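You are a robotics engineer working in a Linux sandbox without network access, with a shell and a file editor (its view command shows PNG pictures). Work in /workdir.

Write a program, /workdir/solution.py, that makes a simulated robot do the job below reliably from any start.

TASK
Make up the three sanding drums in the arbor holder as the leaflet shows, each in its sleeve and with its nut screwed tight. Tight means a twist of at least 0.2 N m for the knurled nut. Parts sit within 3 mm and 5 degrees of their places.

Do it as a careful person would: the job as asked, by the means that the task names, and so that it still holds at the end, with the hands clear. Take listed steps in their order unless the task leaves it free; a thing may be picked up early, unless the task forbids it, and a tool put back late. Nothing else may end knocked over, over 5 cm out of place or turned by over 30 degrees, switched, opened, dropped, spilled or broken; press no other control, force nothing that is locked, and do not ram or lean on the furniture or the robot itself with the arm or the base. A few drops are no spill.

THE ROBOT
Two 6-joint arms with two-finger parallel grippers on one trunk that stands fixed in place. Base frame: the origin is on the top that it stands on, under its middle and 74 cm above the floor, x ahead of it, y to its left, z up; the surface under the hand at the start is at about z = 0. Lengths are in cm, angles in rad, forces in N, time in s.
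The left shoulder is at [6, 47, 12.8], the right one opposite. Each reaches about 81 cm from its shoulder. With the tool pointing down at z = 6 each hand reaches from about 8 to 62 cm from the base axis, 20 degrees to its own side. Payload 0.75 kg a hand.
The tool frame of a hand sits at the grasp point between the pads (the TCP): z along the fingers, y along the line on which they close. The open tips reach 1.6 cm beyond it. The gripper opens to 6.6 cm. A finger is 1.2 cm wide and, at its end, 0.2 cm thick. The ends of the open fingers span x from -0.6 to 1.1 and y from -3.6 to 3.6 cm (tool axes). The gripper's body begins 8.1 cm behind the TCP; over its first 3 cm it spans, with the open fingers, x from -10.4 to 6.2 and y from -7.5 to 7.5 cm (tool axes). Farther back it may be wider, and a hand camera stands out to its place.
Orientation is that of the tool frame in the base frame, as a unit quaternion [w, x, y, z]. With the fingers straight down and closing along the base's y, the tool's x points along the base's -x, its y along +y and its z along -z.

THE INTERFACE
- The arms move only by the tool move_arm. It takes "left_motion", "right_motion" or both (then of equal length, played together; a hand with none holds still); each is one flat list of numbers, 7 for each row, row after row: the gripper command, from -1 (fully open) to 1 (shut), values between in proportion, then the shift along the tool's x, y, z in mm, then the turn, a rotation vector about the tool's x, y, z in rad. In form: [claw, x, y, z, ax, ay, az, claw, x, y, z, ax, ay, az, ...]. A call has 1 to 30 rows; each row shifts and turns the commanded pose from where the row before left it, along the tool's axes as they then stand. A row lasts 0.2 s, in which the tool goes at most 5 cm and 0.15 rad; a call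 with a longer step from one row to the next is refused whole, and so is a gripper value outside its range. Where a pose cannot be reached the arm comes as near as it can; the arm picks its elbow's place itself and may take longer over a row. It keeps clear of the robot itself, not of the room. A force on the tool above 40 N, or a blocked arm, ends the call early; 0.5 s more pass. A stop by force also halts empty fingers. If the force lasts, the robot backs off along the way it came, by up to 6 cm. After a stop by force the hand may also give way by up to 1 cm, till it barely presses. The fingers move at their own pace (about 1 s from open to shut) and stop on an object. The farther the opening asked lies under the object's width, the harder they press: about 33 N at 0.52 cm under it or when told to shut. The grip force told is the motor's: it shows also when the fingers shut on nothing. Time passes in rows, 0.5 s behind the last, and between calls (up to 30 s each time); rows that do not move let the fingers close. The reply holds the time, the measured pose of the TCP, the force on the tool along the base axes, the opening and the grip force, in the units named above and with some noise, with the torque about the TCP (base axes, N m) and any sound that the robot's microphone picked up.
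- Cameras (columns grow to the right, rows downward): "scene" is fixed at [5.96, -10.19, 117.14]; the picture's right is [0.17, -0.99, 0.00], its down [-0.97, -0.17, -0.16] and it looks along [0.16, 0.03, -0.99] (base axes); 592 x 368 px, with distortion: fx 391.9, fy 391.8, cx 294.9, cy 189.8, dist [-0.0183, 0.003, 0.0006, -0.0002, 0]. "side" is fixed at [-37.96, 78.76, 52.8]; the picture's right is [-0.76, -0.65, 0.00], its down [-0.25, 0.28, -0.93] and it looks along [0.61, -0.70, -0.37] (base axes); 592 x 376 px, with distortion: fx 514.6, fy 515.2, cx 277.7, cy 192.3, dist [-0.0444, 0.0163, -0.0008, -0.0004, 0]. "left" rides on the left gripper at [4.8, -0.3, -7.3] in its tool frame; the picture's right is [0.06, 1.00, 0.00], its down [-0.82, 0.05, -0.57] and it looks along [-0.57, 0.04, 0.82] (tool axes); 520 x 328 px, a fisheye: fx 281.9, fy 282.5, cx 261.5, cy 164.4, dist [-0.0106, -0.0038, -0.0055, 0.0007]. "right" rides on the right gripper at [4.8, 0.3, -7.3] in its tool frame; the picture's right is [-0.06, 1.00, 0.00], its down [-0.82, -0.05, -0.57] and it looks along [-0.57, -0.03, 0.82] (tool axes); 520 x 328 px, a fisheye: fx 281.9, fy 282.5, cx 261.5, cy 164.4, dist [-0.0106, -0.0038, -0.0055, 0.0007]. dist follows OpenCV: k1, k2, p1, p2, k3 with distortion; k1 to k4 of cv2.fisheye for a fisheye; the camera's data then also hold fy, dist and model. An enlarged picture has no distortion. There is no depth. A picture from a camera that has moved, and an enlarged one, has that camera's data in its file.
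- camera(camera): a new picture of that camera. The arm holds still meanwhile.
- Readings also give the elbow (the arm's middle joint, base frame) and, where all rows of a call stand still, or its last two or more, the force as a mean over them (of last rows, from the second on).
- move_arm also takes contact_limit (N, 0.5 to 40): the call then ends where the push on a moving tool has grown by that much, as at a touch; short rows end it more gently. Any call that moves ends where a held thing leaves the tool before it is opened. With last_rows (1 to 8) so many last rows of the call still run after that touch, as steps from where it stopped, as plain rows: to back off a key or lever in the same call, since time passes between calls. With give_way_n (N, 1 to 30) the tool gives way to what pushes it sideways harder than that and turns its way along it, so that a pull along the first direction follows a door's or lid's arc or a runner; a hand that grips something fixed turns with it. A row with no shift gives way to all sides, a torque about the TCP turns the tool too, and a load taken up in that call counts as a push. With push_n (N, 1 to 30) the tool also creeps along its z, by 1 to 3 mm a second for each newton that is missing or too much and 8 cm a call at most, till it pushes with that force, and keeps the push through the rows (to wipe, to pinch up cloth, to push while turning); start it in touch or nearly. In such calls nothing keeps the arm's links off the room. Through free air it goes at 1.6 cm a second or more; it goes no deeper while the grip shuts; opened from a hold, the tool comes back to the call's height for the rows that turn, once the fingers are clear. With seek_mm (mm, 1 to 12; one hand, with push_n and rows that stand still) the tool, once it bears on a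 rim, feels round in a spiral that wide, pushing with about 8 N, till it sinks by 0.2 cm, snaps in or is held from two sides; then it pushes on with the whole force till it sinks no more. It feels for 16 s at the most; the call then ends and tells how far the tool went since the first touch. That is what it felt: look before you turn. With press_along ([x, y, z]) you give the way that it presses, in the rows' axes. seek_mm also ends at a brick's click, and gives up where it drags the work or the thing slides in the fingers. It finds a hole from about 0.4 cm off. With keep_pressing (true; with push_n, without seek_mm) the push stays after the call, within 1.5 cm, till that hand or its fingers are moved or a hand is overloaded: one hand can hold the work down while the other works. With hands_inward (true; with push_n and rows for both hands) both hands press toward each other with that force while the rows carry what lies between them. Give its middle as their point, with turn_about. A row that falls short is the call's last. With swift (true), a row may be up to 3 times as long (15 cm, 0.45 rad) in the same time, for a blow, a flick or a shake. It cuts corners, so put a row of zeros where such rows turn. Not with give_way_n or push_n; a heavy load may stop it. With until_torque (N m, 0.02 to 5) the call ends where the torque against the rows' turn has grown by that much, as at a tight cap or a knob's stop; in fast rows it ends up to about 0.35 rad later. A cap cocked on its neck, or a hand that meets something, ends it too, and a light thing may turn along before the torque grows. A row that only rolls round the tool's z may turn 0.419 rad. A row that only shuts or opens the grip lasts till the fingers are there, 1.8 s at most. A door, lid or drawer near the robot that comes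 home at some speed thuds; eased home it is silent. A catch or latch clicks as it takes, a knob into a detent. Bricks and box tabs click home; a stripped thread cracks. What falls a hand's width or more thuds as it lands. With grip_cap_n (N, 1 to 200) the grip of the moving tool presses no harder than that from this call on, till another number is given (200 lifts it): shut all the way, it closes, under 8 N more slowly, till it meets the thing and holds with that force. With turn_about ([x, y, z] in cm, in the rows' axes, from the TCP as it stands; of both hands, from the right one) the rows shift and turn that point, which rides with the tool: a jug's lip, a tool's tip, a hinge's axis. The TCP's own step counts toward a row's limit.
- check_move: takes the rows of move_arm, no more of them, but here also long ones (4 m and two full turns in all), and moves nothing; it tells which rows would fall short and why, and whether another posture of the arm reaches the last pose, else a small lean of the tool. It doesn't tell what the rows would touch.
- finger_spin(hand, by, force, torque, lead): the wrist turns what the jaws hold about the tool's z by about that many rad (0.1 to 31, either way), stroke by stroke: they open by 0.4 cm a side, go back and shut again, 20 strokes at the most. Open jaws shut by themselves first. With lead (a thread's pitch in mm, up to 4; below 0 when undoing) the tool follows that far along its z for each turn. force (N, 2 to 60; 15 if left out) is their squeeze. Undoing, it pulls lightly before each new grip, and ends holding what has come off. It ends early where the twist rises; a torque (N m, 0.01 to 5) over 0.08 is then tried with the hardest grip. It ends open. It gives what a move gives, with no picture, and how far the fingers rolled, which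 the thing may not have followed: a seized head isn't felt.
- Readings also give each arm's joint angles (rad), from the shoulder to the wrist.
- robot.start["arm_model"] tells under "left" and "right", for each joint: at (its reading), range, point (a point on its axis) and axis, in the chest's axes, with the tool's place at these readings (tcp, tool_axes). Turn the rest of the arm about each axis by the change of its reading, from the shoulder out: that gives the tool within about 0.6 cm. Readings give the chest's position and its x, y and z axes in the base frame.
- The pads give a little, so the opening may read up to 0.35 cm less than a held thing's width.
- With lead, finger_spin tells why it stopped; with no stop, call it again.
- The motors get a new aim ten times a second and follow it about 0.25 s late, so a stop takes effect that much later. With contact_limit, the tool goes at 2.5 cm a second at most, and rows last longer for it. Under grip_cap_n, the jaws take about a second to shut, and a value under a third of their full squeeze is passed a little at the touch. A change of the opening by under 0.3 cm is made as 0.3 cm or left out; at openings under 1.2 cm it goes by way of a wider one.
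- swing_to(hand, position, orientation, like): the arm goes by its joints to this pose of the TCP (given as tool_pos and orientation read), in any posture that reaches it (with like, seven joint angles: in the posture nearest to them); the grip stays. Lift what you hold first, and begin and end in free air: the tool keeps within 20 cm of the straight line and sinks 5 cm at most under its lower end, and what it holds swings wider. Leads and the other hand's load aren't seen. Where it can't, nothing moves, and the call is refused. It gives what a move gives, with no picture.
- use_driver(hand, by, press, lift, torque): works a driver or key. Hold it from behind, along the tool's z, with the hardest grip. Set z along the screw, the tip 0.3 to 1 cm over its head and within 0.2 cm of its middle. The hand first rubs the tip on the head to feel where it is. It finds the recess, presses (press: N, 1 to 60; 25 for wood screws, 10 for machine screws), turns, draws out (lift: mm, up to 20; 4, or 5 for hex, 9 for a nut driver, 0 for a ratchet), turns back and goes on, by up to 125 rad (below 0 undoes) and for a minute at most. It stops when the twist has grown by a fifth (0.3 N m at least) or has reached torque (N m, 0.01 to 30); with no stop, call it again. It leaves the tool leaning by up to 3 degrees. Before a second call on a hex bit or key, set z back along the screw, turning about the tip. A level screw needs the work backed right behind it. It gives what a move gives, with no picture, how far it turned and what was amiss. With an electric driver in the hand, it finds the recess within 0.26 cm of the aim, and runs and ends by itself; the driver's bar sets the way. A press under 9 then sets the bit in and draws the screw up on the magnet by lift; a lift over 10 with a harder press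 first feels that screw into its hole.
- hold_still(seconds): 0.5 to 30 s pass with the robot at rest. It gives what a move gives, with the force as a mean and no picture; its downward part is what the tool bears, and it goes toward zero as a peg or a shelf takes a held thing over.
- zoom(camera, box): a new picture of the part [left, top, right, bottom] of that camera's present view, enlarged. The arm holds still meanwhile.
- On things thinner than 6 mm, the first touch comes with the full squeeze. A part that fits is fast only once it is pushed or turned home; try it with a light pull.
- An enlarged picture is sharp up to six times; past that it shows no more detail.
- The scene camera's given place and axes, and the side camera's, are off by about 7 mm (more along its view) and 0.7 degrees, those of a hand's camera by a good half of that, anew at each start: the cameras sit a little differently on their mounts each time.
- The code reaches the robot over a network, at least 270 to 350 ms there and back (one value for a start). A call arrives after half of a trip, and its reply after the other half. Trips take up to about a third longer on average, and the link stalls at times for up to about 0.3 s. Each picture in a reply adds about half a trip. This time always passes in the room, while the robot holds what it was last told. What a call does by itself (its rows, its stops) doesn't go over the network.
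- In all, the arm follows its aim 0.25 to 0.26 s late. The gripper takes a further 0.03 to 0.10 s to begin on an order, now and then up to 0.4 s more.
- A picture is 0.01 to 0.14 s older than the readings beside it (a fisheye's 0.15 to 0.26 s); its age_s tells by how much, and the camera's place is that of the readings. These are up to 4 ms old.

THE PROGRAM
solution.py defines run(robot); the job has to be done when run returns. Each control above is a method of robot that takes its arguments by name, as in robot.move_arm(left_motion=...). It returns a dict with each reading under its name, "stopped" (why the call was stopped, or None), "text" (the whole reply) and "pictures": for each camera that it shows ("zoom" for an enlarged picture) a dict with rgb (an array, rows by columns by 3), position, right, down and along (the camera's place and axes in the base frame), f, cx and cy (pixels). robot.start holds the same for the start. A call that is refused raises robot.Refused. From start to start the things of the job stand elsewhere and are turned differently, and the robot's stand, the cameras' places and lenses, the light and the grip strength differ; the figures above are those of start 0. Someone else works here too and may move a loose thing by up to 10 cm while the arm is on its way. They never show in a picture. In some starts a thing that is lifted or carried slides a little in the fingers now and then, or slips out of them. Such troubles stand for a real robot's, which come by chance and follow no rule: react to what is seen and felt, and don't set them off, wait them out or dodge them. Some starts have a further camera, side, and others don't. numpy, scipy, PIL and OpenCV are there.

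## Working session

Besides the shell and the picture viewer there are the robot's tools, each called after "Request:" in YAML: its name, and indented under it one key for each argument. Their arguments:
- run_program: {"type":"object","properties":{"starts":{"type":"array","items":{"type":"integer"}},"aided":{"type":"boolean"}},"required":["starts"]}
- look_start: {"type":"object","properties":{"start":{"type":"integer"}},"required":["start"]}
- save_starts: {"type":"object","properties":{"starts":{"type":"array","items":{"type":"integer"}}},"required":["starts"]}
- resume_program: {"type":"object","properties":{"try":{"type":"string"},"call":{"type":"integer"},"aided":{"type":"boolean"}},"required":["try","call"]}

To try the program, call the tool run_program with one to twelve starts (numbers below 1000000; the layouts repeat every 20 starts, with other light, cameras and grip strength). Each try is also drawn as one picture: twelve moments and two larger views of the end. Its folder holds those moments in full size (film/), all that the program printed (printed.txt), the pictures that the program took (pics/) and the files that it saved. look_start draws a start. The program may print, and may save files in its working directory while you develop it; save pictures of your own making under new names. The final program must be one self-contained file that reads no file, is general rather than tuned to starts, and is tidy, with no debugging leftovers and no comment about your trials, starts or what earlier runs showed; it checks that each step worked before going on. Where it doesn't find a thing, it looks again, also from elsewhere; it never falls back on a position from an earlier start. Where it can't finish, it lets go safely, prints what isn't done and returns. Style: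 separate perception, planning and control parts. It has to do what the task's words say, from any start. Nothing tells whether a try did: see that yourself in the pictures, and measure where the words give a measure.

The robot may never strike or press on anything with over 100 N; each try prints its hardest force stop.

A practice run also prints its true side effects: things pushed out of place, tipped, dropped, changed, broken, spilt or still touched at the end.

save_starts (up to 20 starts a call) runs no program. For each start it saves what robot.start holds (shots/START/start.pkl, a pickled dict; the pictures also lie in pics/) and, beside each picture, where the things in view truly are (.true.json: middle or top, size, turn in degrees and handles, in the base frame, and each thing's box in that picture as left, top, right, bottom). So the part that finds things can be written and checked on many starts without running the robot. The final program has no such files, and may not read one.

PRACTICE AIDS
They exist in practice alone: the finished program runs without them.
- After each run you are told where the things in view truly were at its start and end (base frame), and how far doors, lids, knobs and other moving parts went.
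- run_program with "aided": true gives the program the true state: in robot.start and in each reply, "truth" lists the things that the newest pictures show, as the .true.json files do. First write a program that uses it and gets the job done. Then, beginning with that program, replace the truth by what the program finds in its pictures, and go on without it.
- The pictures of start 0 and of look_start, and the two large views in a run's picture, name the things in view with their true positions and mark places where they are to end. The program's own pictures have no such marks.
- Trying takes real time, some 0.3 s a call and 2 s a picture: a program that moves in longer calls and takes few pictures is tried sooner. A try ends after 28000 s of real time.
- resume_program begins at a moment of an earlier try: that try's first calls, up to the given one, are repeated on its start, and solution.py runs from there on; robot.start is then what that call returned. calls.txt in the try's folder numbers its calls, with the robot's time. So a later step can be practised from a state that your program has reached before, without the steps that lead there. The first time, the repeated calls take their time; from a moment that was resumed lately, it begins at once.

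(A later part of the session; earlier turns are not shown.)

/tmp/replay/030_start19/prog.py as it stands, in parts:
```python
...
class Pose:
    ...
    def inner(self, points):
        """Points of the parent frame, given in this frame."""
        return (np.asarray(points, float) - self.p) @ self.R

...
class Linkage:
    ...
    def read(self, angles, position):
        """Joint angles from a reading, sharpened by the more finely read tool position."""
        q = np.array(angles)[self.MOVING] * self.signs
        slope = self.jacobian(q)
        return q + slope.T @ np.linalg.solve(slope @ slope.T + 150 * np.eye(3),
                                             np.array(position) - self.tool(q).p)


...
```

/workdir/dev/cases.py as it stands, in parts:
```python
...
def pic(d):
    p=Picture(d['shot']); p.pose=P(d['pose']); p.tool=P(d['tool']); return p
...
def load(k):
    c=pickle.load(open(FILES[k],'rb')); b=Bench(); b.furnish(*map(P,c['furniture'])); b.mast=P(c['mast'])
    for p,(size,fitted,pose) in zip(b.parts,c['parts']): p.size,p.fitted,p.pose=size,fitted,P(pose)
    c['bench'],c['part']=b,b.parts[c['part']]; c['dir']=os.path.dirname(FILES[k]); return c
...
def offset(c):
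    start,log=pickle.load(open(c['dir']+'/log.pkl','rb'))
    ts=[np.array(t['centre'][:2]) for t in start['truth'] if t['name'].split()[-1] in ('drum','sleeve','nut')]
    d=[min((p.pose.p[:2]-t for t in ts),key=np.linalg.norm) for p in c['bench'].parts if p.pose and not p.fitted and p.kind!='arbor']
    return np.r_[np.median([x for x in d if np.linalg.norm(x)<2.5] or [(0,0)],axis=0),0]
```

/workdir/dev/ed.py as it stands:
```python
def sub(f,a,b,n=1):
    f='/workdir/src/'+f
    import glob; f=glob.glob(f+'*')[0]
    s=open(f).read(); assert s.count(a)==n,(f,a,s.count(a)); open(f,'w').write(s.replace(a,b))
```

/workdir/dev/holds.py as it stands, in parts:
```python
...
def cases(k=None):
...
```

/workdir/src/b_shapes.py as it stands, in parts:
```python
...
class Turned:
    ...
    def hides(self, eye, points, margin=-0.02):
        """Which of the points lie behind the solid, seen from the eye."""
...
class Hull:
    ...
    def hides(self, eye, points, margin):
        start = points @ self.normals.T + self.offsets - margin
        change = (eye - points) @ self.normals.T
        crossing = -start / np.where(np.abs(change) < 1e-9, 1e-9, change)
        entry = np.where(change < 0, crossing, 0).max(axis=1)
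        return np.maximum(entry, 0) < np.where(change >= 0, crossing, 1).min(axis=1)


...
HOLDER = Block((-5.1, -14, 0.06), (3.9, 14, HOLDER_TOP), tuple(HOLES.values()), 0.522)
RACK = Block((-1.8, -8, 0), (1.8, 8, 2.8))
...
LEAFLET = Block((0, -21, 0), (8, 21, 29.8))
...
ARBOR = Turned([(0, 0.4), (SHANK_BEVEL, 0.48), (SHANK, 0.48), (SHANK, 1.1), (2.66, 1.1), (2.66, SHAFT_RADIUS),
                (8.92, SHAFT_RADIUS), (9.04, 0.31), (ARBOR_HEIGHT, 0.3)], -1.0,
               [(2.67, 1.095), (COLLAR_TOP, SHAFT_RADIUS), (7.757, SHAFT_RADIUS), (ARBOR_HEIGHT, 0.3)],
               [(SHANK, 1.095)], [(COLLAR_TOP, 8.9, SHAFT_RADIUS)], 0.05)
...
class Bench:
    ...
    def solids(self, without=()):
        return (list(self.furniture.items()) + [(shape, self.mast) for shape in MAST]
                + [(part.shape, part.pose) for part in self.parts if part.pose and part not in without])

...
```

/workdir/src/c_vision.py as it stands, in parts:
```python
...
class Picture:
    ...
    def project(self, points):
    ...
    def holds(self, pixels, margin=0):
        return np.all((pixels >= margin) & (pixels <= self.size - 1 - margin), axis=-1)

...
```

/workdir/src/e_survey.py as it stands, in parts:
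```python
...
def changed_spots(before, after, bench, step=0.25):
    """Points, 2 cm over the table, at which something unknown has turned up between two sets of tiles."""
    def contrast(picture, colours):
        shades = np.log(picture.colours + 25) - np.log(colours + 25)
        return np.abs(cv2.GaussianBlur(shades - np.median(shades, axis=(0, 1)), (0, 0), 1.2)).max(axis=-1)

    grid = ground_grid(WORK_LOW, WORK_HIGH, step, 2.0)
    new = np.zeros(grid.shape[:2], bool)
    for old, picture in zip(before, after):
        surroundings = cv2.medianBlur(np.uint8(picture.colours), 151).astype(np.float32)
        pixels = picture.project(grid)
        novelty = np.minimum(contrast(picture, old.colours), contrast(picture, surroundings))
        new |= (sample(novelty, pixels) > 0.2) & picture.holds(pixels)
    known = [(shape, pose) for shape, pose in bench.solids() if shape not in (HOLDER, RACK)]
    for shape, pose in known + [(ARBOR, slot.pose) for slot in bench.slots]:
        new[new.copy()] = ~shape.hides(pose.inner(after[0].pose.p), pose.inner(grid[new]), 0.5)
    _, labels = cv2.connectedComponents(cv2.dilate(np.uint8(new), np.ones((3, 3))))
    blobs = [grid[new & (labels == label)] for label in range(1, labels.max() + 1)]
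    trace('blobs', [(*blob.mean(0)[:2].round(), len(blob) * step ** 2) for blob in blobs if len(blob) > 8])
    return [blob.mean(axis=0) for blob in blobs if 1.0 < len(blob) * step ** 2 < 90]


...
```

```bash
cd /workdir && cat src/g_hand.py
```

```text
# ======================================================================================
# Control: one arm
# ======================================================================================

def droop(q):
    """How far the command lies from joints that stand at rest under the arm's weight."""
    return np.array([0, -0.017 - 0.017 * q[1], -0.006, 0, -0.004, 0])


def friction(q):
    """How much farther the command must lead each joint to keep it moving."""
    return np.array([0.005, 0.0098 + 0.008 * q[1], 0.009, 0.003, 0.003, 0.006])


def command_for(q, way=0.0):
    """The command that brings the joints to q when they come this way."""
    return q + droop(q) + friction(q) * np.tanh(way / 0.01)


class Hand:
    """Drives one arm.  'q' holds its joints as read, 'aim' as commanded."""

    def __init__(self, robot, side, bench):
        self.robot, self.side, self.bench = robot, side, bench
        self.linkage = Linkage(robot.start, side)
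        self.lens = Picture(robot.start['pictures'][side])
        self.note(robot.start)
        mount = self.linkage.tool(self.q).inverse() @ self.lens.given
        self.calibration = Calibration(self.linkage, mount)
        self.planner = Planner(self.calibration, bench)
        self.aim, self.adrift, self.claw = command_for(self.q), True, -1.0
        self.home = self.planner.folded(0.55 * np.sign(self.linkage.shoulder[1]))
        self.load, self.hold = None, None

    def note(self, reply):
        self.angles = reply[f'{self.side}_joint angles']
        self.q = self.linkage.read(self.angles, reply[f'{self.side}_tool_pos'])
        self.force = np.array(reply[f'{self.side}_contact_force'])
        self.twist = reply[f'{self.side}_wrist_torque'][2]
        self.gap = reply[f'{self.side}_finger_gap']
        self.stopped = bool(reply['stopped']) or 'out of reach' in reply['text']

    @property
    def pose(self):
        return self.calibration.tool(self.q)

    def rows_to(self, start, end, pace):
        """Rows along the straight way between two sets of joint angles."""
        count = 1
        while True:
            poses = [self.linkage.tool(start + (end - start) * k / count) for k in range(count + 1)]
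            steps = np.array([a.step_to(b) for a, b in zip(poses, poses[1:])])
            excess = max(np.linalg.norm(steps[:, :3], axis=1).max() / pace,
                         np.linalg.norm(steps[:, 3:], axis=1).max() / 0.13)
            if excess <= 1:
                return [[self.claw, *(step[:3] * 10), *step[3:]] for step in steps]
            count = max(count + 1, int(count * excess))

    def send(self, rows, **options):
        """Plays rows; False if they were stopped or fell short."""
        for first in range(0, len(rows), 30):
            motion = {f'{self.side}_motion': np.ravel(rows[first:first + 30]).tolist()}
            self.note(self.robot.move_arm(**motion, **options))
            if self.stopped:
                self.aim, self.adrift = command_for(self.q), True
                return False
        return True

    def drive(self, aims, pace=3.5, **options):
        """Commands the joints through the aims, at a pace in cm per row."""
        rows = []
        for aim in aims:
            rows += self.rows_to(self.aim, aim, pace)
            self.aim = aim
        return self.send(rows, **options)

    def anchor(self):
        """Makes sure, in free air, that the robot's commanded pose is the one kept here."""
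        tool = self.linkage.tool(self.aim)
        quaternion = np.roll(Rotation.from_matrix(tool.R).as_quat(), 1)
        try:
            self.note(self.robot.swing_to(hand=self.side, position=tool.p.tolist(),
                                          orientation=quaternion.tolist(), like=list(self.angles)))
            self.adrift = self.stopped
        except self.robot.Refused:
            self.adrift = True

    def fold(self):
        """Draws the hand in from where it starts and swings it out of the way."""
        self.drive([command_for(self.planner.folded(self.q[0])), command_for(self.home)])
        self.anchor()

    def travel_by_joints(self, goal, without=()):
        load = self.load and self.hold.outer(self.load.shape.surface)
        waypoints = self.planner.way(self.q, goal, self.gap, [self.load, *without], load)
        if waypoints is None:
            raise Trouble(f'no clear way for the {self.side} arm')
        if self.adrift:
            self.anchor()
        aims = [command_for(b, 0.7 * (b - a)) for a, b in zip([self.q, *waypoints], waypoints)]
        if not self.drive(aims, 2.5 if self.load else 4.0):
            raise Trouble(f'the {self.side} arm was stopped on its way')

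    def travel(self, tool, without=()):
        self.travel_by_joints(self.joints(tool), without)

    def park(self):
        if np.abs(self.q - self.home).max() > 0.1:
            self.travel_by_joints(self.home)
            self.anchor()

    def joints(self, tool):
        q = self.calibration.joints(tool)
        if q is None:
            raise Trouble(f'a pose is beyond the {self.side} arm')
        return q

    def slack(self, way, share=1.0):
        """The command's lead over the joints at rest, with the friction taken up for a move this way."""
        slack, sign = self.aim - command_for(self.q), np.sign(way)
        lacking = np.maximum(0.0, share * friction(self.q) - sign * slack)
        return slack + sign * lacking * np.clip(np.abs(way) / 0.002 - 0.5, 0, 1)

    def glide(self, end, pace=1.0):
        """Moves straight to a pose, with all joints breaking loose together."""
        start = self.pose
        count = int(np.linalg.norm(end.p - start.p) / 1.5) + 1
        path = [self.q] + [self.joints(start.towards(end, (k + 1) / count)) for k in range(count)]
        slack = self.slack(path[1] - path[0])
        if not self.drive([command_for(q) + slack for q in path], pace):
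            raise Trouble(f'the {self.side} arm was stopped')

    def rise(self, height):
        """Goes straight up by this height, or as far as the arm reaches."""
        for step in np.arange(height, 0, -0.5):
            if self.calibration.joints(self.pose.raised(step + 1.0)) is not None:
                return self.glide(self.pose.raised(step))

    def withdraw(self):
        """Lets go and comes up out of the work."""
        if np.abs(self.q - self.home).max() > 0.1:
            self.relax()
            if self.claw == 1:
                self.set_fingers(self.gap + 1.8)
            self.load = self.hold = None
            self.rise(13.5 - self.pose.p[2])
            self.anchor()

    def nudge(self, way, pace=0.5):
        """Moves the joints by a little."""
        if not self.drive([command_for(self.q + way) + self.slack(way, 0.7)], pace):
            raise Trouble(f'the {self.side} arm was stopped')

    def lean(self, shift):
        """Presses on what the hand holds, by aiming so far beyond where it is."""
        self.nudge(self.joints(self.pose.shifted(shift)) - self.q)

    def roll(self, angle):
        """Turns the last joint alone."""
        count = int(abs(angle) / 0.4) + 1
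        self.aim = self.aim + np.eye(6)[5] * angle
        self.send([[self.claw, 0, 0, 0, 0, 0, angle / count]] * count)

    def relax(self):
        """Takes back the command to where the arm stands."""
        self.drive([command_for(self.q)], 0.5)

    def miss(self, tool, tip):
        """How far a point of the tool is from where a pose would put it."""
        return self.pose.outer(tip) - tool.outer(tip)

    def settle(self, tool, tip, across, along=0.2, rounds=10):
        """Corrects the command until the tip is within these distances, across and along the vertical."""
        for _ in range(rounds):
            miss = self.miss(tool, tip)
            if np.linalg.norm(miss[:2]) < across and abs(miss[2]) < along:
                break
            error = self.joints(tool) - self.q
            self.nudge(error - np.clip(0.3 * error, -0.003, 0.003), 1.0)
        trace('  settle', _, self.miss(tool, tip) * 10)
        if np.linalg.norm(self.miss(tool, tip)) > along + 0.5:
            raise Trouble(f'the {self.side} hand does not get to its place')

    def set_fingers(self, gap, force=200):
        self.claw = 1 - 2 * min(gap, FULL_GAP) / FULL_GAP
        self.send([[self.claw, 0, 0, 0, 0, 0, 0]] * (3 if gap == 0 else 1), grip_cap_n=force)

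    def develop(self, shot, without):
        """A picture of the hand's camera, with its true pose and what blocks its view."""
        picture = Picture(shot)
        picture.joints = self.calibration.joints_of(picture)
        picture.tool = self.calibration.tool(picture.joints)
        picture.pose = self.calibration.camera(picture.joints)
        picture.screens = [(Hull(finger_points(self.gap, side, FINGER[:4])), picture.tool) for side in (-1, 1)]
        for part in self.bench.parts:
            pose = picture.tool @ self.hold if part is self.load else part.pose
            if pose and part not in without and np.linalg.norm(pose.p - picture.pose.p) < 40:
                picture.screens.append((part.shape, pose))
        return picture

    def glance(self, without=()):
        return self.develop(self.robot.camera(camera=self.side)['pictures'][self.side], without)

    def sees(self, point):
        """Whether a point lies in the camera's field of view."""
        self.lens.pose = self.calibration.camera(self.q)
        return self.lens.holds(self.lens.project(point))

    def look(self, points, margin, without=()):
        """An enlarged picture of some points and a margin (cm) round them."""
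        self.lens.pose = self.calibration.camera(self.q)
        box = self.lens.box_round(points, margin * self.lens.scale_at(points).max())
        return self.develop(self.robot.zoom(camera=self.side, box=box)['pictures']['zoom'], without)

    def look_at(self, part, margin, pose=None):
        return self.look((pose or part.pose).outer(part.shape.surface), margin, [part])

    def sight_holder(self):
        """Improves the calibration by one more view of the holder."""
        picture, holder = self.glance(), self.bench.holder
        spread = self.calibration.spread_of(picture.joints, holder) + np.diag([0.03] * 3 + [0.002] * 3) ** 2
        doubt = math.sqrt(np.trace(spread[:3, :3]) + 100 * np.trace(spread[3:, 3:]))
        reaches = [r for r in (3, 2, 1.2, 0.7, 0.4, 0.2) if r < 3 * doubt] + [0.15, 0.05, 0.05]
        fit = fit_shape([picture], HOLDER, holder, spread, reaches)
        trace('  holder', doubt, holder.step_to(fit.pose) * [10, 10, 10, 57, 57, 57], fit.found, fit.expected)
        draw('holder', picture, [(HOLDER, fit.pose)])
        if fit.found > 40 and fit.support > 0.5:
            self.calibration.add_view(picture.joints, holder, fit)

    def calibrate(self):
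        """Views the holder from the postures about which least is known."""
        views = self.planner.calibration_views()

        def doubt(q):
            spread = self.calibration.spread_of(q, self.bench.holder)
            return np.linalg.slogdet(spread + np.diag([0.02] * 3 + [0.001] * 3) ** 2)[1]

        while views and len(self.calibration.views) < 10:
            order = [doubt(q) for q in views] if self.calibration.views else [0]
            view = views.pop(int(np.argmax(order)))
            if self.planner.way(self.q, view, self.gap):
                self.travel_by_joints(view)
                self.sight_holder()
        trace('calibration', self.side, self.calibration.values[:3], np.degrees(self.calibration.values[3:12]), self.calibration.values[12:15], 'sd', np.sqrt(np.diag(self.calibration.covariance))[12:15] * 10)
        if len(self.calibration.views) < 6:
            raise Trouble(f'the {self.side} camera does not make out the holder')
```

```bash
cd /workdir && sed -n 1,290p src/h_job.py
```

```text
# ======================================================================================
# Control: looking for things
# ======================================================================================

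class Lookout:
    """Takes the pictures that show what stands on the table."""

    def __init__(self, robot, bench, hands):
        self.robot, self.bench, self.hands = robot, bench, hands
        self.correction = 0.0

    def overhead(self, box=None):
        """A picture of the scene camera, whole or enlarged."""
        if box is None:
            picture = Picture(self.robot.camera(camera='scene')['pictures']['scene'])
        else:
            picture = Picture(self.robot.zoom(camera='scene', box=box)['pictures']['zoom'])
        picture.pose = picture.given.raised(self.correction)
        return picture

    def tiles(self):
        return (self.overhead(box) for box in tile_boxes(self.overhead()))

    def measure(self, scene, block, guess, height_doubt):
        """The pose of a block that was roughly found, or None if it isn't there."""
        if guess is None:
            return None
        picture = self.overhead(scene.box_round(guess.outer(block_points(block.low, block.high)), 15))
        fit = locate_block(picture, block, guess, height_doubt)
        trace('block', fit.pose, fit.found, fit.expected)
        draw('block', picture, [(block, fit.pose)])
        return fit.pose if fit.support > 0.4 else None

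    def survey(self):
        """Finds the holder, which also tells the height of the table, then all else."""
        scene = self.overhead()
        holder = self.measure(scene, HOLDER, find_furniture(scene)[0], 2.0)
        if holder is None:
            raise Trouble('the holder does not show')
        self.correction -= holder.p[2]
        scene.pose = scene.given.raised(self.correction)
        _, rack, leaflet = find_furniture(scene)
        rack = self.measure(scene, RACK, rack, 0.01)
        if rack is None or leaflet is None:
            raise Trouble('the rack or the leaflet does not show')
        self.bench.furnish(holder.raised(-holder.p[2]), rack, leaflet)
        note_sightings([sighting for picture in self.tiles() for sighting in standing_sightings(picture, self.bench)],
                       self.bench)

    def inspect(self, target, turn):
        """Looks for the missing parts round one place, with the nearer hand that can."""
        for hand in sorted(self.hands, key=lambda hand: np.linalg.norm(hand.linkage.shoulder - target)):
            posture = hand.planner.lookout(target + UP, turn)
            if posture is not None:
                make_way(self.hands, hand)
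                hand.travel_by_joints(posture)
                picture = hand.look(target + block_points((-8, -8, 0), (8, 8, 6), 8), 1.0)
                note_berthed(picture, self.bench)
                note_sightings(standing_sightings(picture, self.bench) + resting_sightings(picture, self.bench),
                               self.bench)
                draw('search', picture, [(p.shape, p.pose) for p in self.bench.parts if p.pose])
                return

    def search(self):
        """Finds the missing parts with the hands' cameras; failing that, it looks again from aside."""
        for turn in (0.0, 0.9):
            make_way(self.hands, None)
            strays = [spot for picture in self.tiles() for spot in stray_spots(picture, self.bench)]
            trace('strays', np.array(strays).reshape(-1, 3)[:, :2].round().tolist())
            for target in search_targets(self.bench, strays):
                self.inspect(target, turn)
                if not self.bench.missing():
                    return
        raise Impasse(f'the {self.bench.missing()[0]} is nowhere to be seen')


def make_way(hands, worker):
    """Parks all hands but the one that is to work."""
    for hand in hands:
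        if hand is not worker:
            hand.park()


# ======================================================================================
# Control: taking and fitting a part
# ======================================================================================

WRIST_REACH = 2.6


class Carry:
    """Takes one part with one hand and puts it in a berth."""

    AIM_OFFSETS = [UP * 0] * 2 + [rot_z(0.4 * math.pi * k) @ (0.22, 0, 0) for k in range(5)]

    def __init__(self, hand, part, grip):
        self.hand, self.planner, self.bench = hand, hand.planner, hand.bench
        self.part, self.grip = part, grip
        self.origin, self.origin_yaw = None, None
        self.turn_scores = np.zeros(len(SHANK_TURNS))

    def sight(self, reach):
        """Finds the part anew with the hand's camera; a fallen one, if the leaning hand has it in view."""
        part = self.part
        middle = Pose(part.pose.outer(part.shape.middle))
        if part.fallen and not self.hand.sees(middle.p):
            return
        picture = self.hand.look_at(part, reach + 0.5)
        if part.fallen:
            guesses = [middle @ Pose(R=rot_z(turn)) @ middle.inverse() @ part.pose for turn in span(0.3, 0.1)]
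            fit = locate_resting(picture, part.shape, guesses, reach)
        else:
            fit = locate_standing(picture, part.shape, part.pose, reach, 0.3)
        trace('sight', part, fit.pose, 'moved', fit.pose.p - part.pose.p, fit.found, fit.expected)
        draw('sight', picture, [(part.shape, fit.pose)])
        if fit.support < 0.5:
            part.lose(middle.p)
            raise Trouble(f'the {part} is not where it was')
        self.bench.note(part, fit.pose)
        if part.fitted:
            raise Trouble(f'the {part} has slid home by itself')

    def pick(self):
        hand, part, grip = self.hand, self.part, self.grip
        yaw = self.planner.pickups(part, grip, part.pose)[0][1]
        rise = grip.headroom(part.shape, part.pose) + 2.5

        def grasp():
            return grip.tool(part.pose, yaw)

        lookout = self.planner.lookout(part.pose.p) if part.fallen else None
        if lookout is not None:
            hand.travel_by_joints(lookout)
            self.sight(1.5)
        hand.travel(grasp().raised(max(rise + 1, 6.5 - grip.height)))
        hand.set_fingers(opening_for(part))
        self.sight(2.0)
        hand.settle(grasp().raised(rise), grip.pad, 0.15, 0.5)
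        self.sight(0.6)
        hand.glide(grasp().raised(0.3))
        hand.settle(grasp(), grip.pad, 0.1, 0.15)
        hand.set_fingers(0, HANDLING[part.kind].force)
        trace('gap', hand.gap, 'width', grasp_width(part))
        if not self.holding():
            part.lose(part.pose.p)
            raise Trouble(f'the fingers missed the {part}')
        self.origin, self.origin_yaw = Berth(part.pose, self.bench.depth_of(part)), yaw
        stance = hand.pose.inverse() @ part.pose
        hand.load, hand.hold = part, Pose(stance.p * (1, 0, 1), rot_y(math.atan2(stance.R[0, 2], stance.R[2, 2])))
        hand.rise(max(3.0, self.origin.depth + 2.0))
        self.check_hold()

    def holding(self):
        return abs(self.hand.gap - grasp_width(self.part) + 0.1) < 0.45

    def check_hold(self):
        """Measures how the part sits in the fingers, and how an arbor's hexagon is turned."""
        hand, part, views = self.hand, self.part, []
        if not self.holding():
            raise Trouble(f'the {part} has left the fingers')
        shape = Squashed(part.shape, (hand.gap + 0.075) / grasp_width(part)) if part.kind == 'drum' else part.shape
        for width, margin in ((1.0, 1.1), (3.0, 2.8)):
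            picture = hand.look_at(part, margin, hand.pose @ hand.hold)
            fit = locate_held(picture, shape, picture.tool @ hand.hold, hand.hold.inner(FINGERTIPS)[2], width)
            views.append((certainty(picture, shape, fit, 0.4), picture, fit.pose))
            trace('hold', part, (picture.tool @ hand.hold).step_to(fit.pose) * [10, 10, 10, 57, 57, 57], fit.found, fit.expected, views[-1][0], 'gap', hand.gap)
            draw('hold', picture, [(shape, fit.pose)])
            if views[-1][0] > (0.78 if part.kind == 'arbor' else 0.66):
                break
        sureness, picture, pose = max(views, key=lambda view: view[0])
        if sureness < 0.45:
            raise Trouble(f'the {part} is not in the fingers as it should be')
        hand.hold = picture.tool.inverse() @ pose
        if part.kind == 'arbor' and pose.p[2] > HOLDER_TOP:
            self.turn_scores = 0.5 * self.turn_scores + shank_scores(picture, pose)
            trace('   turn', math.degrees(SHANK_TURNS[self.turn_scores.argmax()]), self.turn_scores.max(), np.median(self.turn_scores))

    def tool_for(self, berth, yaw):
        """The tool's pose that puts the part in a berth, at a yaw or, for a hexagonal hole, near it."""
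        if self.part.kind == 'arbor' and berth.size:
            yaw += wrap(berth.pose.yaw - yaw - SHANK_TURNS[self.turn_scores.argmax()], math.pi / 3)
        return turned_to(berth.pose, yaw) @ self.hand.hold.inverse()

    def lower(self, goal, depth, unloaded):
        """Lowers the part until it is seated, bears on something or has gone far against a drag.

        Until it has entered its berth it is steered; from then on, the berth guides it.
        """
        hand, tip = self.hand, self.hand.hold.p
        heights, dragged = [], 0.0
        for _ in range(60):
            miss = hand.miss(goal, tip)
            height, push = miss[2], hand.force[2] - unloaded
            trace('   lower', miss * 10 - (0, 0, depth * 10), 'F', hand.force)
            dragged += heights[-1] - height if heights and push > 4 else 0.0
            heights.append(height)
            stuck = len(heights) > 3 and heights[-4] - height < 0.08
            astray = np.linalg.norm(miss[:2]) > 0.45
            if push > (3.2 if stuck or astray or height < 0.1 else 8.0) or dragged > 0.8 or height < -0.25:
                return
            here = goal.raised(height)
            guided = height < depth - 0.4
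            step = 0.8 if guided and height > 1.0 and push < 4 else 0.25
            way = hand.joints(here.raised(-step)) - hand.joints(here)
            if not guided and push < 4:
                way += 0.6 * (hand.joints(here) - hand.q)
            hand.nudge(way)

    def line_up(self, berth, yaw):
        """Brings the part to just over its berth."""
        hand = self.hand
        hand.travel(self.tool_for(berth, yaw).raised(berth.depth + 2.0))
        self.check_hold()
        if berth.size:
            hand.sight_holder()
        goal = self.tool_for(berth, yaw)
        hand.settle(goal.raised(berth.depth + 1.6), hand.hold.p, 0.15, 0.4)
        hand.glide(goal.raised(berth.depth + 0.7))

    def push_home(self, berth, yaw):
        """Lowers the part into its berth, also if it slides in the fingers; gives the height that is left."""
        hand = self.hand
        unloaded = hand.force[2]
        for _ in range(4):
            with suppress(Trouble):
                self.lower(self.tool_for(berth, yaw), berth.depth, unloaded)
            self.check_hold()
            left = berth.height_of(hand.pose @ hand.hold)
            trace('left', left)
            if not SEAT_PLAY < left < berth.depth - 0.3:
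                break
        return left

    def put(self, berth, yaw):
        """Gets the part into its berth; a sleeve, at least so far that it slides on by its weight."""
        enough = berth.depth - 1.6 if self.part.kind == 'sleeve' and berth.size else SEAT_PLAY
        for offset in self.AIM_OFFSETS:
            aim = replace(berth, pose=berth.pose.shifted(offset))
            self.line_up(aim, yaw)
            left = self.push_home(aim, yaw)
            if left < enough:
                return
            trace('MISSED', left)
            draw('missed', self.hand.look_at(self.part, 2.5, self.hand.pose @ self.hand.hold), [])
            self.hand.rise(berth.depth + 2.5 - left)
        raise Trouble(f'the {self.part} does not go in')

    def release(self):
        hand, part = self.hand, self.part
        hand.relax()
        self.bench.note(part, hand.pose @ hand.hold)
        hand.load = hand.hold = None
        hand.set_fingers(opening_for(part))
        hand.rise(self.grip.headroom(part.shape, part.pose) + 3.5)

    def check_seat(self, berth):
        part = self.part
        picture = self.hand.look(np.r_[berth.pose.outer(part.shape.surface), part.pose.outer(part.shape.surface)],
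                                 1.0, [part])
        fit = locate_in_berth(picture, part.shape, berth)
        trace('seated', part, berth.pose.step_to(fit.pose) * [10, 10, 10, 57, 57, 57], fit.found, fit.expected)
        draw('seated', picture, [(part.shape, fit.pose)])
        part.lose(berth.pose.p)
        if certainty(picture, part.shape, fit, 0.4) > 0.55:
            self.bench.note(part, fit.pose)
        if not part.fitted:
            raise Trouble(f'the {part} is not on its seat')

    def deliver(self, berth, yaw):
        hand, part = self.hand, self.part
        turning = part.fallen
        self.put(berth, yaw)
        if part.kind == 'nut' and berth.size:
            hand.set_fingers(0)
            hand.roll(WRIST_REACH - hand.aim[5])
        self.release()
        if berth.size:
            self.check_seat(berth)
        elif turning:
            part.lose(berth.pose.p)
        else:
            part.pose = berth.pose
            self.sight(0.8)

    def give_back(self):
        """Takes the part back to where it stood, however it now sits in the fingers."""
        hand, origin = self.hand, self.origin
        self.part.pose = hand.pose @ hand.hold
        hand.relax()
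        hand.rise(self.bench.depth_of(self.part) + 2.0)
```

```bash
cd /workdir && sed -n 290,560p src/h_job.py
```

```text
        hand.rise(self.bench.depth_of(self.part) + 2.0)
        goal = self.tool_for(origin, self.origin_yaw)
        hand.travel(goal.raised(origin.depth + 3.0))
        hand.glide(goal.raised(origin.depth + 2.0))
        self.lower(goal, origin.depth, hand.force[2])

    def abandon(self):
        """After a mishap, sets down a part that is still held: where it stood, or else on the spot."""
        hand, part = self.hand, self.part
        part.mishaps.append((hand.side, self.grip))
        if hand.load is None:
            return
        draw('trouble', hand.glance(), [])
        if self.holding():
            try:
                self.give_back()
            except Trouble:
                with suppress(Trouble):
                    self.lower(hand.pose.raised(-(hand.pose @ hand.hold).p[2]), 0.0, hand.force[2])
        part.lose((hand.pose @ hand.hold).p)


class Screwing:
    """Runs a nut down its thread by strokes of the wrist, and tightens it."""

    OPENING = 4.4
    SNUG, SEATED, ENOUGH, AMPLE = 0.11, 0.14, 0.21, 0.28    # twists, N m
    WRENCHINGS = ((0.6, 0.0, 0.2), (1.0, 0.15, 0.12))       # sideways push (cm), its bearing, step of the turn

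    def __init__(self, hand, nut, yaw):
        self.hand, self.nut, self.yaw = hand, nut, yaw
        self.seat, self.pad = hand.bench.seat('nut', nut.size), SCREWING_GRIP.pad
        self.idle_twists, self.heights, self.resisted = [], [], False

    def grasp(self, yaw):
        return SCREWING_GRIP.tool(Pose(self.nut.pose.p + UP * 0.08), yaw)

    def measure(self):
        """Finds the nut anew; gives its height over its seat."""
        hand, nut = self.hand, self.nut
        picture = hand.look_at(nut, 1.0)
        fit = locate_standing(picture, NUT, turned_to(nut.pose, 0), 0.25, 0.3, 0.02)
        trace('   nut', self.seat.inner(fit.pose.p) * 10, fit.pose.tilt, fit.support, 'tool', self.seat.inner(hand.pose.p) * 10, 'idle', hand.twist)
        draw('spun', picture, [(NUT, fit.pose)])
        if fit.support < 0.4:
            nut.lose(nut.pose.p)
            raise Trouble('a nut does not show on its arbor')
        nut.pose = fit.pose
        return self.seat.inner(nut.pose.p)[2]

    def wind_back(self):
        """Turns the open hand back, and feels the friction of the wrist itself."""
        hand = self.hand
        hand.roll(-WRIST_REACH - 0.15 - hand.aim[5])
        hand.roll(0.15)
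        self.idle_twists.append(hand.twist)

    def come_down(self):
        hand = self.hand
        hand.travel(self.grasp(self.yaw).raised(3.5))
        hand.set_fingers(self.OPENING)
        self.wind_back()
        self.measure()
        hand.settle(self.grasp(hand.pose.yaw).raised(2.0), self.pad, 0.17, 0.4)

    def take_hold(self):
        hand = self.hand
        hand.settle(self.grasp(hand.pose.yaw), self.pad, 0.17, 0.17)
        self.heights.append(self.measure())
        hand.set_fingers(0)
        if abs(hand.gap - 2 * NUT.radius + 0.1) > 0.35:
            raise Trouble(f'the fingers missed the {self.nut}')

    def let_go(self):
        """Opens the fingers and turns back; a hand that has slid aside goes up first."""
        hand = self.hand
        slid = self.sliding()
        hand.set_fingers(self.OPENING)
        hand.relax()
        if slid or self.sliding():
            hand.rise(3.5)
            self.come_down()
        else:
            self.wind_back()

    def sliding(self):
        return self.hand.adrift or abs(self.hand.pose.inner(self.nut.pose.p)[0] - self.pad[0]) > 0.55

    def turn(self, angle):
        """Turns the nut; gives the twist about its axis."""
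        hand = self.hand
        hand.roll(angle)
        lever = (hand.pose.p - self.nut.pose.p) / 100
        twist = hand.twist - np.median(self.idle_twists) + np.cross(lever, hand.force)[2]
        trace('   roll', hand.q[5], 'twist', twist, 'F', hand.force, 'gap', hand.gap, hand.pose.inner(self.nut.pose.p))
        return 0.0 if hand.stopped else twist

    def stroke(self):
        """One turn of the wrist, fast while the nut sinks and is well above its seat; True if it resists."""
        hand, twists = self.hand, [0.0, 0.0]
        hand.lean(-0.15 * UP)
        sinking = not self.resisted and (len(self.heights) < 3 or self.heights[-1] < self.heights[-2] - 0.04)
        free_end = hand.aim[5] + sinking * (self.heights[-1] - 0.22) / THREAD_LEAD * 2 * math.pi
        while hand.aim[5] < WRIST_REACH - 0.1 and not self.sliding():
            step = 0.15 if twists[-1] > self.SNUG else np.clip(free_end - hand.aim[5], 0.3, 1.9)
            twists.append(self.turn(min(step, WRIST_REACH - hand.aim[5])))
            if min(twists[-2:]) > self.SNUG:
                self.resisted = True
                return True
        return False

    def wrench(self, push, bearing, step):
        """Turns the seated nut hard; gives the twist that was reached.

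        A sideways push keeps the arbor's hexagon from riding round in its hole.
        """
        hand, twists = self.hand, [0.0, 0.0]
        hand.lean(hand.pose.R @ rot_z(bearing) @ (0, push, 0) - 0.15 * UP)
        for _ in range(round(1.2 / step)):
            if min(twists[-2:]) < 0.33 and not self.sliding():
                twists.append(self.turn(step))
        return max(twists)

    def run(self):
        """Screws until the twist was ample twice, or enough in two of many tries."""
        self.come_down()
        seated, twists = False, []
        for count in range(26):
            self.take_hold()
            if seated:
                twist = self.wrench(*self.WRENCHINGS[count % 2])
                seated = max([twist, *twists]) > self.ENOUGH or twist > self.SEATED
                twists = sorted([*twists, twist]) if seated else twists
            else:
                seated = self.stroke()
            if len(twists) >= 8 or (len(twists) >= 3 and twists[-2] > self.AMPLE):
                break
            self.let_go()
        self.hand.set_fingers(self.OPENING)
        self.hand.relax()
        self.hand.rise(4.5)
        trace('SCREWED', np.array(twists), np.array(self.heights[-3:]))
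        if len(twists) < 2 or twists[-2] < self.ENOUGH or np.median(self.heights[-3:]) > 0.3:
            raise Trouble(f'the {self.nut} does not screw home')
        self.nut.tight = True


# ======================================================================================
# Control: the job
# ======================================================================================

class Job:
    """Works through the leaflet's steps, and picks up again after a mishap."""

    PATIENCE, MOST_STEPS = 14, 70

    def __init__(self, robot):
        self.bench = Bench()
        self.hands = {side: Hand(robot, side, self.bench) for side in SIDES}
        self.planners = {side: hand.planner for side, hand in self.hands.items()}
        self.lookout = Lookout(robot, self.bench, list(self.hands.values()))
        self.ready = False

    def prepare(self):
        if not self.bench.furniture:
            for hand in self.hands.values():
                hand.fold()
            self.lookout.survey()
        for side in SIDES:
            self.worker(side).calibrate()
        feet = [hand.calibration.foot(hand.calibration.values).p for hand in self.hands.values()]
        self.bench.mast, self.ready = Pose(np.mean(feet, axis=0) * (1, 1, 0)), True

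    def slack_nuts(self):
        """The fitted nuts that are not yet tight, those that gave the least trouble first."""
        return sorted((part for part in self.bench.parts if part.kind == 'nut' and part.fitted and not part.tight),
                      key=lambda nut: len(nut.mishaps))

    def undone(self):
        return ([f'the {size} {kind} is not fitted' for kind in KINDS for size in self.bench.lacking(kind)]
                + [f'the {nut} is not tight' for nut in self.slack_nuts()])

    def worker(self, side):
        make_way(self.hands.values(), self.hands[side])
        return self.hands[side]

    def carry_out(self, errand):
        trace('=====', errand.part, errand.berth.size or errand.berth.pose, errand.side, errand.grip.pitch, errand.cost)
        carry = Carry(self.worker(errand.side), errand.part, errand.grip)
        try:
            carry.pick()
            carry.deliver(errand.berth, errand.yaw)
        except Trouble:
            carry.abandon()
            raise

    def tighten(self, nut):
        ways = [(cost + 0.6 * nut.mishaps.count(side), side, yaw) for side, planner in self.planners.items()
                for cost, yaw in planner.placings(nut, SCREWING_GRIP, self.bench.berth('nut', nut.size))]
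        if not ways:
            raise Impasse(f'the {nut} is out of reach')
        _, side, yaw = min(ways)
        trace('===== tighten', nut, side)
        nut.mishaps.append(side)
        Screwing(self.worker(side), nut, yaw).run()

    def step(self):
        """Does what is due next."""
        bench, slack = self.bench, self.slack_nuts()
        lacking = [kind for kind in KINDS if bench.lacking(kind)]
        if not self.ready:
            self.prepare()
        elif bench.missing():
            self.lookout.search()
        elif slack and not (lacking and slack[0].mishaps):
            self.tighten(slack[0])
        else:
            self.carry_out(choose_errand(self.planners, bench, lacking[0]))

    def withdraw(self):
        for hand in self.hands.values():
            with suppress(Trouble):
                hand.withdraw()

    def work(self):
        troubles = 0
        for _ in range(self.MOST_STEPS):
            if not self.undone():
                return
            try:
                self.step()
            except Trouble as trouble:
                trace('TROUBLE', trouble)
                troubles += 1
                self.withdraw()
                if troubles > self.PATIENCE:
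                    raise Impasse(trouble) from trouble

    def finish(self):
        """Takes both hands clear of the work."""
        for hand in self.hands.values():
            with suppress(Trouble):
                hand.park()


def run(robot):
    job = Job(robot)
    try:
        job.work()
    except Impasse as impasse:
        print(f'Stopped: {impasse}.')
    job.finish()
    print('Not done: ' + ', '.join(job.undone()) if job.undone() else 'The three sanding drums are made up.')
```

```bash
cd /workdir && cat dev/cases.py dev/t34.py dev/t32.py dev/harness.py dev/x12.py; cat build.py
```

```text
import sys,os,glob,pickle,time
SRC=os.environ.get('SRC','src')
exec('\n'.join(open(f).read() for f in sorted(glob.glob('/workdir/'+SRC+'/*.py'))))
np.set_printoptions(precision=2,suppress=True,linewidth=200)
def trace(*a):
    if os.environ.get('V'): print(*a)
def draw(*a): pass
def P(t): return None if t is None else Pose(*t)
def pic(d):
    p=Picture(d['shot']); p.pose=P(d['pose']); p.tool=P(d['tool']); return p
FILES=sorted(glob.glob('/workdir/runs/032*/case*.pkl'),key=lambda f:(int(f.split('start')[1].split('/')[0]),f))
def load(k):
    c=pickle.load(open(FILES[k],'rb')); b=Bench(); b.furnish(*map(P,c['furniture'])); b.mast=P(c['mast'])
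    for p,(size,fitted,pose) in zip(b.parts,c['parts']): p.size,p.fitted,p.pose=size,fitted,P(pose)
    c['bench'],c['part']=b,b.parts[c['part']]; c['dir']=os.path.dirname(FILES[k]); return c
def views(c):
    out=[]
    for v in c['views']:
        p=pic(v); p.screens=[(Hull(finger_points(v['gap'],s,FINGER[:4])),p.tool) for s in (-1,1)]
        p.screens+=[(s,q) for s,q in c['bench'].solids() if s is not LEAFLET and s not in MAST and np.linalg.norm(q.p-p.pose.p)<45]; out.append(p)
    return out
def paint(p,items,size=None):
    im=np.clip(p.colours,0,255).astype(np.uint8)
    for shape,pose in items:
        o=visible_outline(p,shape,pose)
        if len(o.cue):
            for x,y in np.round(p.project(pose.outer(o.points))).astype(int): im[y:y+2,x:x+2]=(0,255,0)
    return im
def sheet(ims,cols,w,name):
    from PIL import Image
    h=int(w*0.75); S=np.zeros((h*((len(ims)+cols-1)//cols),w*cols,3),np.uint8)
    for k,(im,text) in enumerate(ims):
        s=min(w/im.shape[1],h/im.shape[0]); r=cv2.resize(im,None,fx=s,fy=s,interpolation=cv2.INTER_AREA)[:h,:w].copy()
        cv2.putText(r,text,(2,11),0,0.42,(255,255,0),1); S[k//cols*h:k//cols*h+r.shape[0],k%cols*w:k%cols*w+r.shape[1]]=r
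    Image.fromarray(S).save(name)
def offset(c):
    start,log=pickle.load(open(c['dir']+'/log.pkl','rb'))
    ts=[np.array(t['centre'][:2]) for t in start['truth'] if t['name'].split()[-1] in ('drum','sleeve','nut')]
    d=[min((p.pose.p[:2]-t for t in ts),key=np.linalg.norm) for p in c['bench'].parts if p.pose and not p.fitted and p.kind!='arbor']
    return np.r_[np.median([x for x in d if np.linalg.norm(x)<2.5] or [(0,0)],axis=0),0]
exec(open('/workdir/dev/cases.py').read())
last=None
for k in eval(sys.argv[1]):
    c=load(k); t=c['truth']
    ref=[pic(d) for d in pickle.load(open(c['dir']+'/ref.pkl','rb'))]; now=[pic(d) for d in c['tiles']]
    spots=changed_spots(ref,now,c['bench'])
    if not t: continue
    m=np.array(t['centre'])+offset(c); eye=now[0].pose.p; m=m+(m-eye)*(m[2]-2)/(eye[2]-m[2])
    spots.sort(key=lambda s:np.linalg.norm((s-c['fell'])[:2])); d=[np.linalg.norm((s-m)[:2]) for s in spots]+[99]
    j=int(np.argmin(d)); print('%d:%s %d/%d %.1f%s'%(k,c['part'].kind[0],j,len(spots),d[j],' (fell %.1f)'%np.linalg.norm((m-c['fell'])[:2]) if d[j]>1.5 else ''),end=' | ',flush=True)
exec(open('/workdir/dev/cases.py').read())
cv2.setNumThreads(1)
ks=eval(sys.argv[1]); res={}
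for k in ks:
    if k>=len(FILES): break
    c=load(k); t=c['truth']
    if not t or len(c['views'])<2: continue
    vs=views(c); part=c['part']; t0=time.process_time()
    s,pose=locate_loose(vs,part.shape,[c['target']*(1,1,0)+UP*z for z in (0.5,2.6)])
    m=pose.outer(part.shape.middle); tilt=math.degrees(pose.tilt); tt=t['tilt']
    if part.kind=='sleeve': tilt,tt=min(tilt,180-tilt),min(tt,180-tt)
    bad=abs(tilt-tt)>6 or abs(m[2]-t['centre'][2])>0.5 or np.linalg.norm(m[:2]-t['centre'][:2])>2
    print(k,part.kind,'%.2f'%s,'tilt %.0f/%d'%(tilt,tt),'d',m-t['centre'],'%.0fs'%(time.process_time()-t0),'BAD'*bool(bad),flush=True)
    pickle.dump((s,pose.p,pose.R),open('/tmp/loose_%d.pkl'%k,'wb'))
# ---- dev harness ----
import pickle as _pickle, traceback as _tb, time as _time
from PIL import Image as _Image
np.set_printoptions(precision=2,suppress=True,linewidth=190)
class _Dev: out=None; log=[]; robot=None; clock=0; truth={}; n=0; views=[]
def _fmt(a):
    if isinstance(a,(float,np.floating)): return '%.3f'%a
    if isinstance(a,Pose): return '<%s tilt %.1f yaw %.0f>'%(a.p,math.degrees(min(a.tilt,math.pi-a.tilt)),math.degrees(a.yaw))
    return str(a)
def trace(*a):
    print('[%d %.0fs]'%(len(_Dev.log),_Dev.clock),*map(_fmt,a),file=_Dev.out,flush=True)
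def draw(name,pic,items):
    if globals().get('RESUME') and len(_Dev.log)<RESUME[1]: return
    im=np.clip(pic.colours,0,255).astype(np.uint8)
    for shape,pose in items:
        o=visible_outline(pic,shape,pose)
        if not len(o.cue): continue
        e,n,f=match_edges(pic,pose,o,2); px=pic.project(pose.outer(o.points)); f&=np.linalg.norm(e-px,axis=1)<1.0
        for p,k in zip(px,f):
            x,y=np.round(p).astype(int); im[y:y+2,x:x+2]=(0,255,0) if k else (255,0,0)
    _Dev.n+=1; tp=lambda P:(P.p.copy(),P.R.copy())
    call,cam=_Dev.lastpic
    _Dev.views.append(dict(name=name,call=call,cam=cam,pose=tp(pic.pose),tool=tp(pic.tool) if hasattr(pic,'tool') else None,items=[(s.__dict__.get('height'),s.__dict__.get('radius'),tp(p)) for s,p in items],gaps=dict(_Dev.gaps)))
    _Image.fromarray(im).save('v%03d_%03d_%s.jpg'%(len(_Dev.log),_Dev.n,name.replace(' ','_')),quality=90)
class _Logged:
    def __init__(s,robot):
        _Logged.last=s; s._r=robot; s.start=robot.start; s.Refused=robot.Refused; s._old=[]
        if globals().get('RESUME'):
            import glob
            d,n=RESUME; d='/workdir/runs/'+d; s.start,log=_pickle.load(open(d+'/log.pkl','rb')); s._old=log[:n]
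            fs=sorted((f for f in glob.glob(d+'/pics/*.png') if not f.split('/')[-1].startswith('000_')),key=lambda f:int(f.split('/')[-1].split('_')[0]))
            fresh=[p for e in log for p in e[3].get('pictures',{}).values() if 'file' not in p]
            for p,f in zip(fresh,fs[len(fs)-len(fresh):]): p['file']=f
    def _answer(s,name,kw):
        k=len(_Dev.log)
        if k>=len(s._old): return getattr(s._r,name)(**kw)
        assert s._old[k][0]==name,('replay differs at',k,name,s._old[k][0])
        r=dict(s._old[k][3])
        if 'refused' in r: raise s.Refused(r['refused'])
        r['pictures']={c:dict(p,rgb=np.array(_Image.open(p['file']).convert('RGB'))) for c,p in r.get('pictures',{}).items()}
        return r
    def __getattr__(s,name):
        def call(**kw):
            try: r=s._answer(name,kw)
            except s.Refused as e:
                trace('REFUSED',name,e); _Dev.log.append((name,None,kw,{'refused':str(e)})); raise
            slim=dict(r); slim['pictures']={k:{a:b for a,b in p.items() if a!='rgb'} for k,p in r.get('pictures',{}).items()}
            _Dev.log.append((name,None,kw,slim)); _Dev.clock=r.get('clock',_Dev.clock)
            if r.get('pictures'): _Dev.lastpic=(len(_Dev.log),list(r['pictures'])[0]); _Dev.lastcam=kw.get('camera')
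            if 'left_finger_gap' in r: _Dev.gaps={h:r[h+'_finger_gap'] for h in SIDES}
            if r.get('truth'): _Dev.truth=r['truth']
            if r.get('stopped'): trace('STOPPED',name,r['stopped'][:200])
            return r
        return call
_run=run
def run(robot):
    _Dev.out=open('out.txt','w'); _Dev.log=[]; t=_time.time()
    logged=_Logged(robot)
    try: _run(logged)
    except Exception: trace(_tb.format_exc()); print(_tb.format_exc()[-120:])
    finally:
        trace('END real',_time.time()-t,'cpu',_time.process_time()); _pickle.dump((logged.start,_Dev.log),open('log.pkl','wb')); _pickle.dump(_Dev.views,open('views.pkl','wb'))
# injected drops, no screwing
import random as _rnd
_given_up=set(); _dropped=set(); _R=_rnd.Random(5)
Job.PATIENCE,Job.MOST_STEPS=60,200
def _tight(s,nut): nut.tight=True
Job.tighten=_tight
_lack=Bench.lacking
Bench.lacking=lambda s,kind:[z for z in _lack(s,kind) if z not in _given_up]
_tbj=Hand.travel_by_joints; _send=Hand.send
def tbj(s,goal,without=()):
    s.inject=s.load is not None and id(s.load) not in _dropped
    try: _tbj(s,goal,without)
    finally: s.inject=False
def send(s,rows,**o):
    if getattr(s,'inject',False) and len(rows)>4:
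        s.inject=False; _dropped.add(id(s.load)); _R.seed(int(abs(s.q[0])*1e5)); k=_R.randrange(1,min(28,len(rows)-2))
        claw=1-2*min(6.6,s.gap+1.5)/6.6
        _send(s,rows[:k]+[[claw,*r[1:]] for r in rows[k:k+2]]); trace('INJECT drop',s.load,(s.pose@s.hold).p)
        _send(s,[[1,0,0,0,0,0,0]]*3); s.aim,s.adrift=command_for(s.q),True
        return False
    return _send(s,rows,**o)
Hand.travel_by_joints,Hand.send=tbj,send
_step=Job.step
def step(s):
    try: _step(s)
    except Impasse as e:
        b=s.bench; kind=[k for k in KINDS if b.lacking(k)][0]
        part=(b.missing() or [p for p in b.parts if p.kind==kind and not p.fitted])[0]
        trace('IMPASSE',e,part.pose or 'missing'); z=part.size or b.lacking(part.kind)[0]; _given_up.add(z)
        for p in b.parts:
            if p is part or (p.size==z and not p.fitted): p.kind='junk'; p.pose=p.pose or Pose((200,0,0))
Job.step=step
"""build.py final | dev [experiment.py]: joins src/*.py into solution.py"""
import sys,glob,re,ast
mode=sys.argv[1]
text='\n'.join(open(f).read().rstrip('\n')+'\n\n' for f in sorted(glob.glob('/workdir/src/*.py'))).rstrip('\n')+'\n'
if mode=='final':
    tree=ast.parse(text); drop=set()
    for n in ast.walk(tree):
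        if isinstance(n,ast.Expr) and isinstance(n.value,ast.Call) and getattr(n.value.func,'id','') in('trace','draw'):
            drop|=set(range(n.lineno,n.end_lineno+1))
    text=''.join(l for k,l in enumerate(text.splitlines(True),1) if k not in drop)
    ast.parse(text)
else:
    for f in sys.argv[2:]: text+='\n\n'+open(f).read()
    text+='\n\n'+open('/workdir/dev/harness.py').read()
open('/workdir/solution.py','w').write(text)
print(len(text.splitlines()),'lines')
```

```bash
cd /workdir && cat > dev/t36.py <<'EOF'
exec(open('/workdir/dev/cases.py').read())
for k in eval(sys.argv[1]):
    c=load(k); t=c['truth']; b=c['bench']
    ref=[pic(d) for d in pickle.load(open(c['dir']+'/ref.pkl','rb'))]; now=[pic(d) for d in c['tiles']]
    m=np.array(t['centre'])+offset(c); eye=now[0].pose.p; m2=m+(m-eye)*(m[2]-2)/(eye[2]-m[2])
    print(k,t['name'],m,t['tilt'],len(ref),len(now))
    for shape,pose in b.solids()+[(ARBOR,s.pose) for s in b.slots]:
        if shape.hides(pose.inner(eye),pose.inner(m2[None]),0.5)[0]: print('  hidden by',type(shape).__name__,getattr(shape,'height',None),pose.p)
    for o,p in zip(ref,now):
        px=p.project(m2[None])
        if p.holds(px)[0]: print('  tile',px,o.project(m2[None]),p.size,o.size)
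    os.environ['V']='1'; changed_spots(ref,now,b); del os.environ['V']
EOF
python3 dev/t36.py "[14,18,43]" 2>&1 | cut -c1-400 | head -30
```

```text
14 arbor [11.09 -5.58  0.9 ] 96 12 12
  hidden by Turned 70.0 [-0.65 -0.84 -0.  ]
  tile [[401.77 180.15]] [[401.77 180.15]] [592 373] [592 373]
blobs []
18 knurled nut [ 28.01 -14.95   3.9 ] 0 12 12
  hidden by Block None [26.65 -6.71  0.  ]
  hidden by Turned 70.0 [-0.65 -0.84 -0.  ]
  tile [[414.59 174.25]] [[414.59 174.25]] [592 373] [592 373]
blobs [(np.float64(14.0), np.float64(-3.0), 2.9375), (np.float64(20.0), np.float64(-3.0), 6.0625)]
43 knurled nut [17.    4.39  0.7 ] 180 9 9
  hidden by Turned 70.0 [0.99 1.31 0.  ]
  tile [[248.76 276.68]] [[248.76 276.68]] [592 373] [592 373]
  tile [[248.76  22.18]] [[248.76  22.18]] [592 373] [592 373]
blobs [(np.float64(21.0), np.float64(16.0), 9.5625), (np.float64(20.0), np.float64(24.0), 0.5625), (np.float64(34.0), np.float64(20.0), 12.125)]
```

```bash
cd /workdir && PYTHONPATH=dev python3 - <<'EOF'
from ed import sub
sub('e_', """    known = [(shape, pose) for shape, pose in bench.solids() if shape not in (HOLDER, RACK)]
    for shape, pose in known + [(ARBOR, slot.pose) for slot in bench.slots]:
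""", """    known = [(part.shape, part.pose) for part in bench.parts if part.pose] + [(LEAFLET, bench.furniture[LEAFLET])]
    for shape, pose in known + [(ARBOR, slot.pose) for slot in bench.slots]:
""")
EOF
export OMP_NUM_THREADS=1 OPENBLAS_NUM_THREADS=1
(python3 dev/t32.py "range(0,71,2)" > /tmp/l0.txt 2>&1 &) ; timeout 560 python3 dev/t34.py "range(71)" 2>&1 | fold -w 200 | head -30
```

```text
0:s 0/4 0.4 | 1:s 0/6 0.4 | 2:s 0/8 0.5 | 3:n 0/8 2.4 (fell 5.4) | 4:n 0/8 24.7 (fell 0.2) | 5:n 0/8 0.9 | 6:d 0/1 0.2 | 7:d 0/1 2.4 (fell 0.3) | 8:d 0/2 0.7 | 9:s 0/5 0.4 | 10:s 0/7 0.8 | 11:n 0/8 0.
3 | 12:n 1/9 12.1 (fell 15.1) | 14:a 0/2 0.4 | 15:a 0/2 7.4 (fell 3.2) | 16:d 0/2 0.9 | 17:s 0/2 1.1 | 18:n 0/5 0.2 | 19:a 0/1 0.9 | 20:a 0/2 1.8 (fell 3.1) | 21:d 0/3 1.4 | 22:s 0/1 1.8 (fell 5.6) | 
23:n 0/1 19.4 (fell 4.3) | 24:n 0/2 0.2 | 25:d 0/1 3.0 (fell 13.6) | 26:d 0/3 2.8 (fell 9.7) | 27:d 0/5 2.0 (fell 11.2) | 28:s 0/6 2.9 (fell 5.4) | 29:s 0/5 0.3 | 30:n 0/8 1.9 (fell 3.3) | 31:a 0/2 2.
5 (fell 7.5) | 32:a 0/2 15.5 (fell 1.1) | 33:a 0/3 0.3 | 34:d 1/4 0.8 | 35:s 0/3 1.3 | 36:n 0/5 0.1 | 37:n 0/6 0.3 | 38:a 0/1 1.3 | 39:a 1/2 0.6 | 40:a 0/1 5.3 (fell 1.1) | 41:d 0/2 0.5 | 42:n 0/2 43.
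3 (fell 0.5) | 43:n 0/3 0.1 | 44:a 0/1 0.4 | 45:a 0/2 0.2 | 46:a 0/4 1.2 | 47:d 0/4 0.4 | 48:s 0/6 1.1 | 49:n 0/7 0.1 | 50:n 0/7 1.4 | 51:d 0/0 99.0 (fell 1.5) | 52:d 0/0 99.0 (fell 1.7) | 53:d 2/3 1.
4 | 54:s 0/4 0.3 | 55:n 0/6 8.2 (fell 4.0) | 56:s 0/3 2.8 (fell 2.8) | 57:s 0/3 3.1 (fell 11.4) | 58:s 0/5 2.9 (fell 10.8) | 59:n 0/6 3.0 (fell 3.3) | 60:d 1/3 0.4 | 62:s 0/5 1.5 | 63:s 0/4 0.4 | 64:n
 0/5 0.6 | 66:a 0/1 0.8 | 67:a 0/2 2.4 (fell 13.2) | 68:d 1/5 1.6 (fell 5.8) | 69:n 0/3 0.2 | 70:n 0/4 0.0 | 
```

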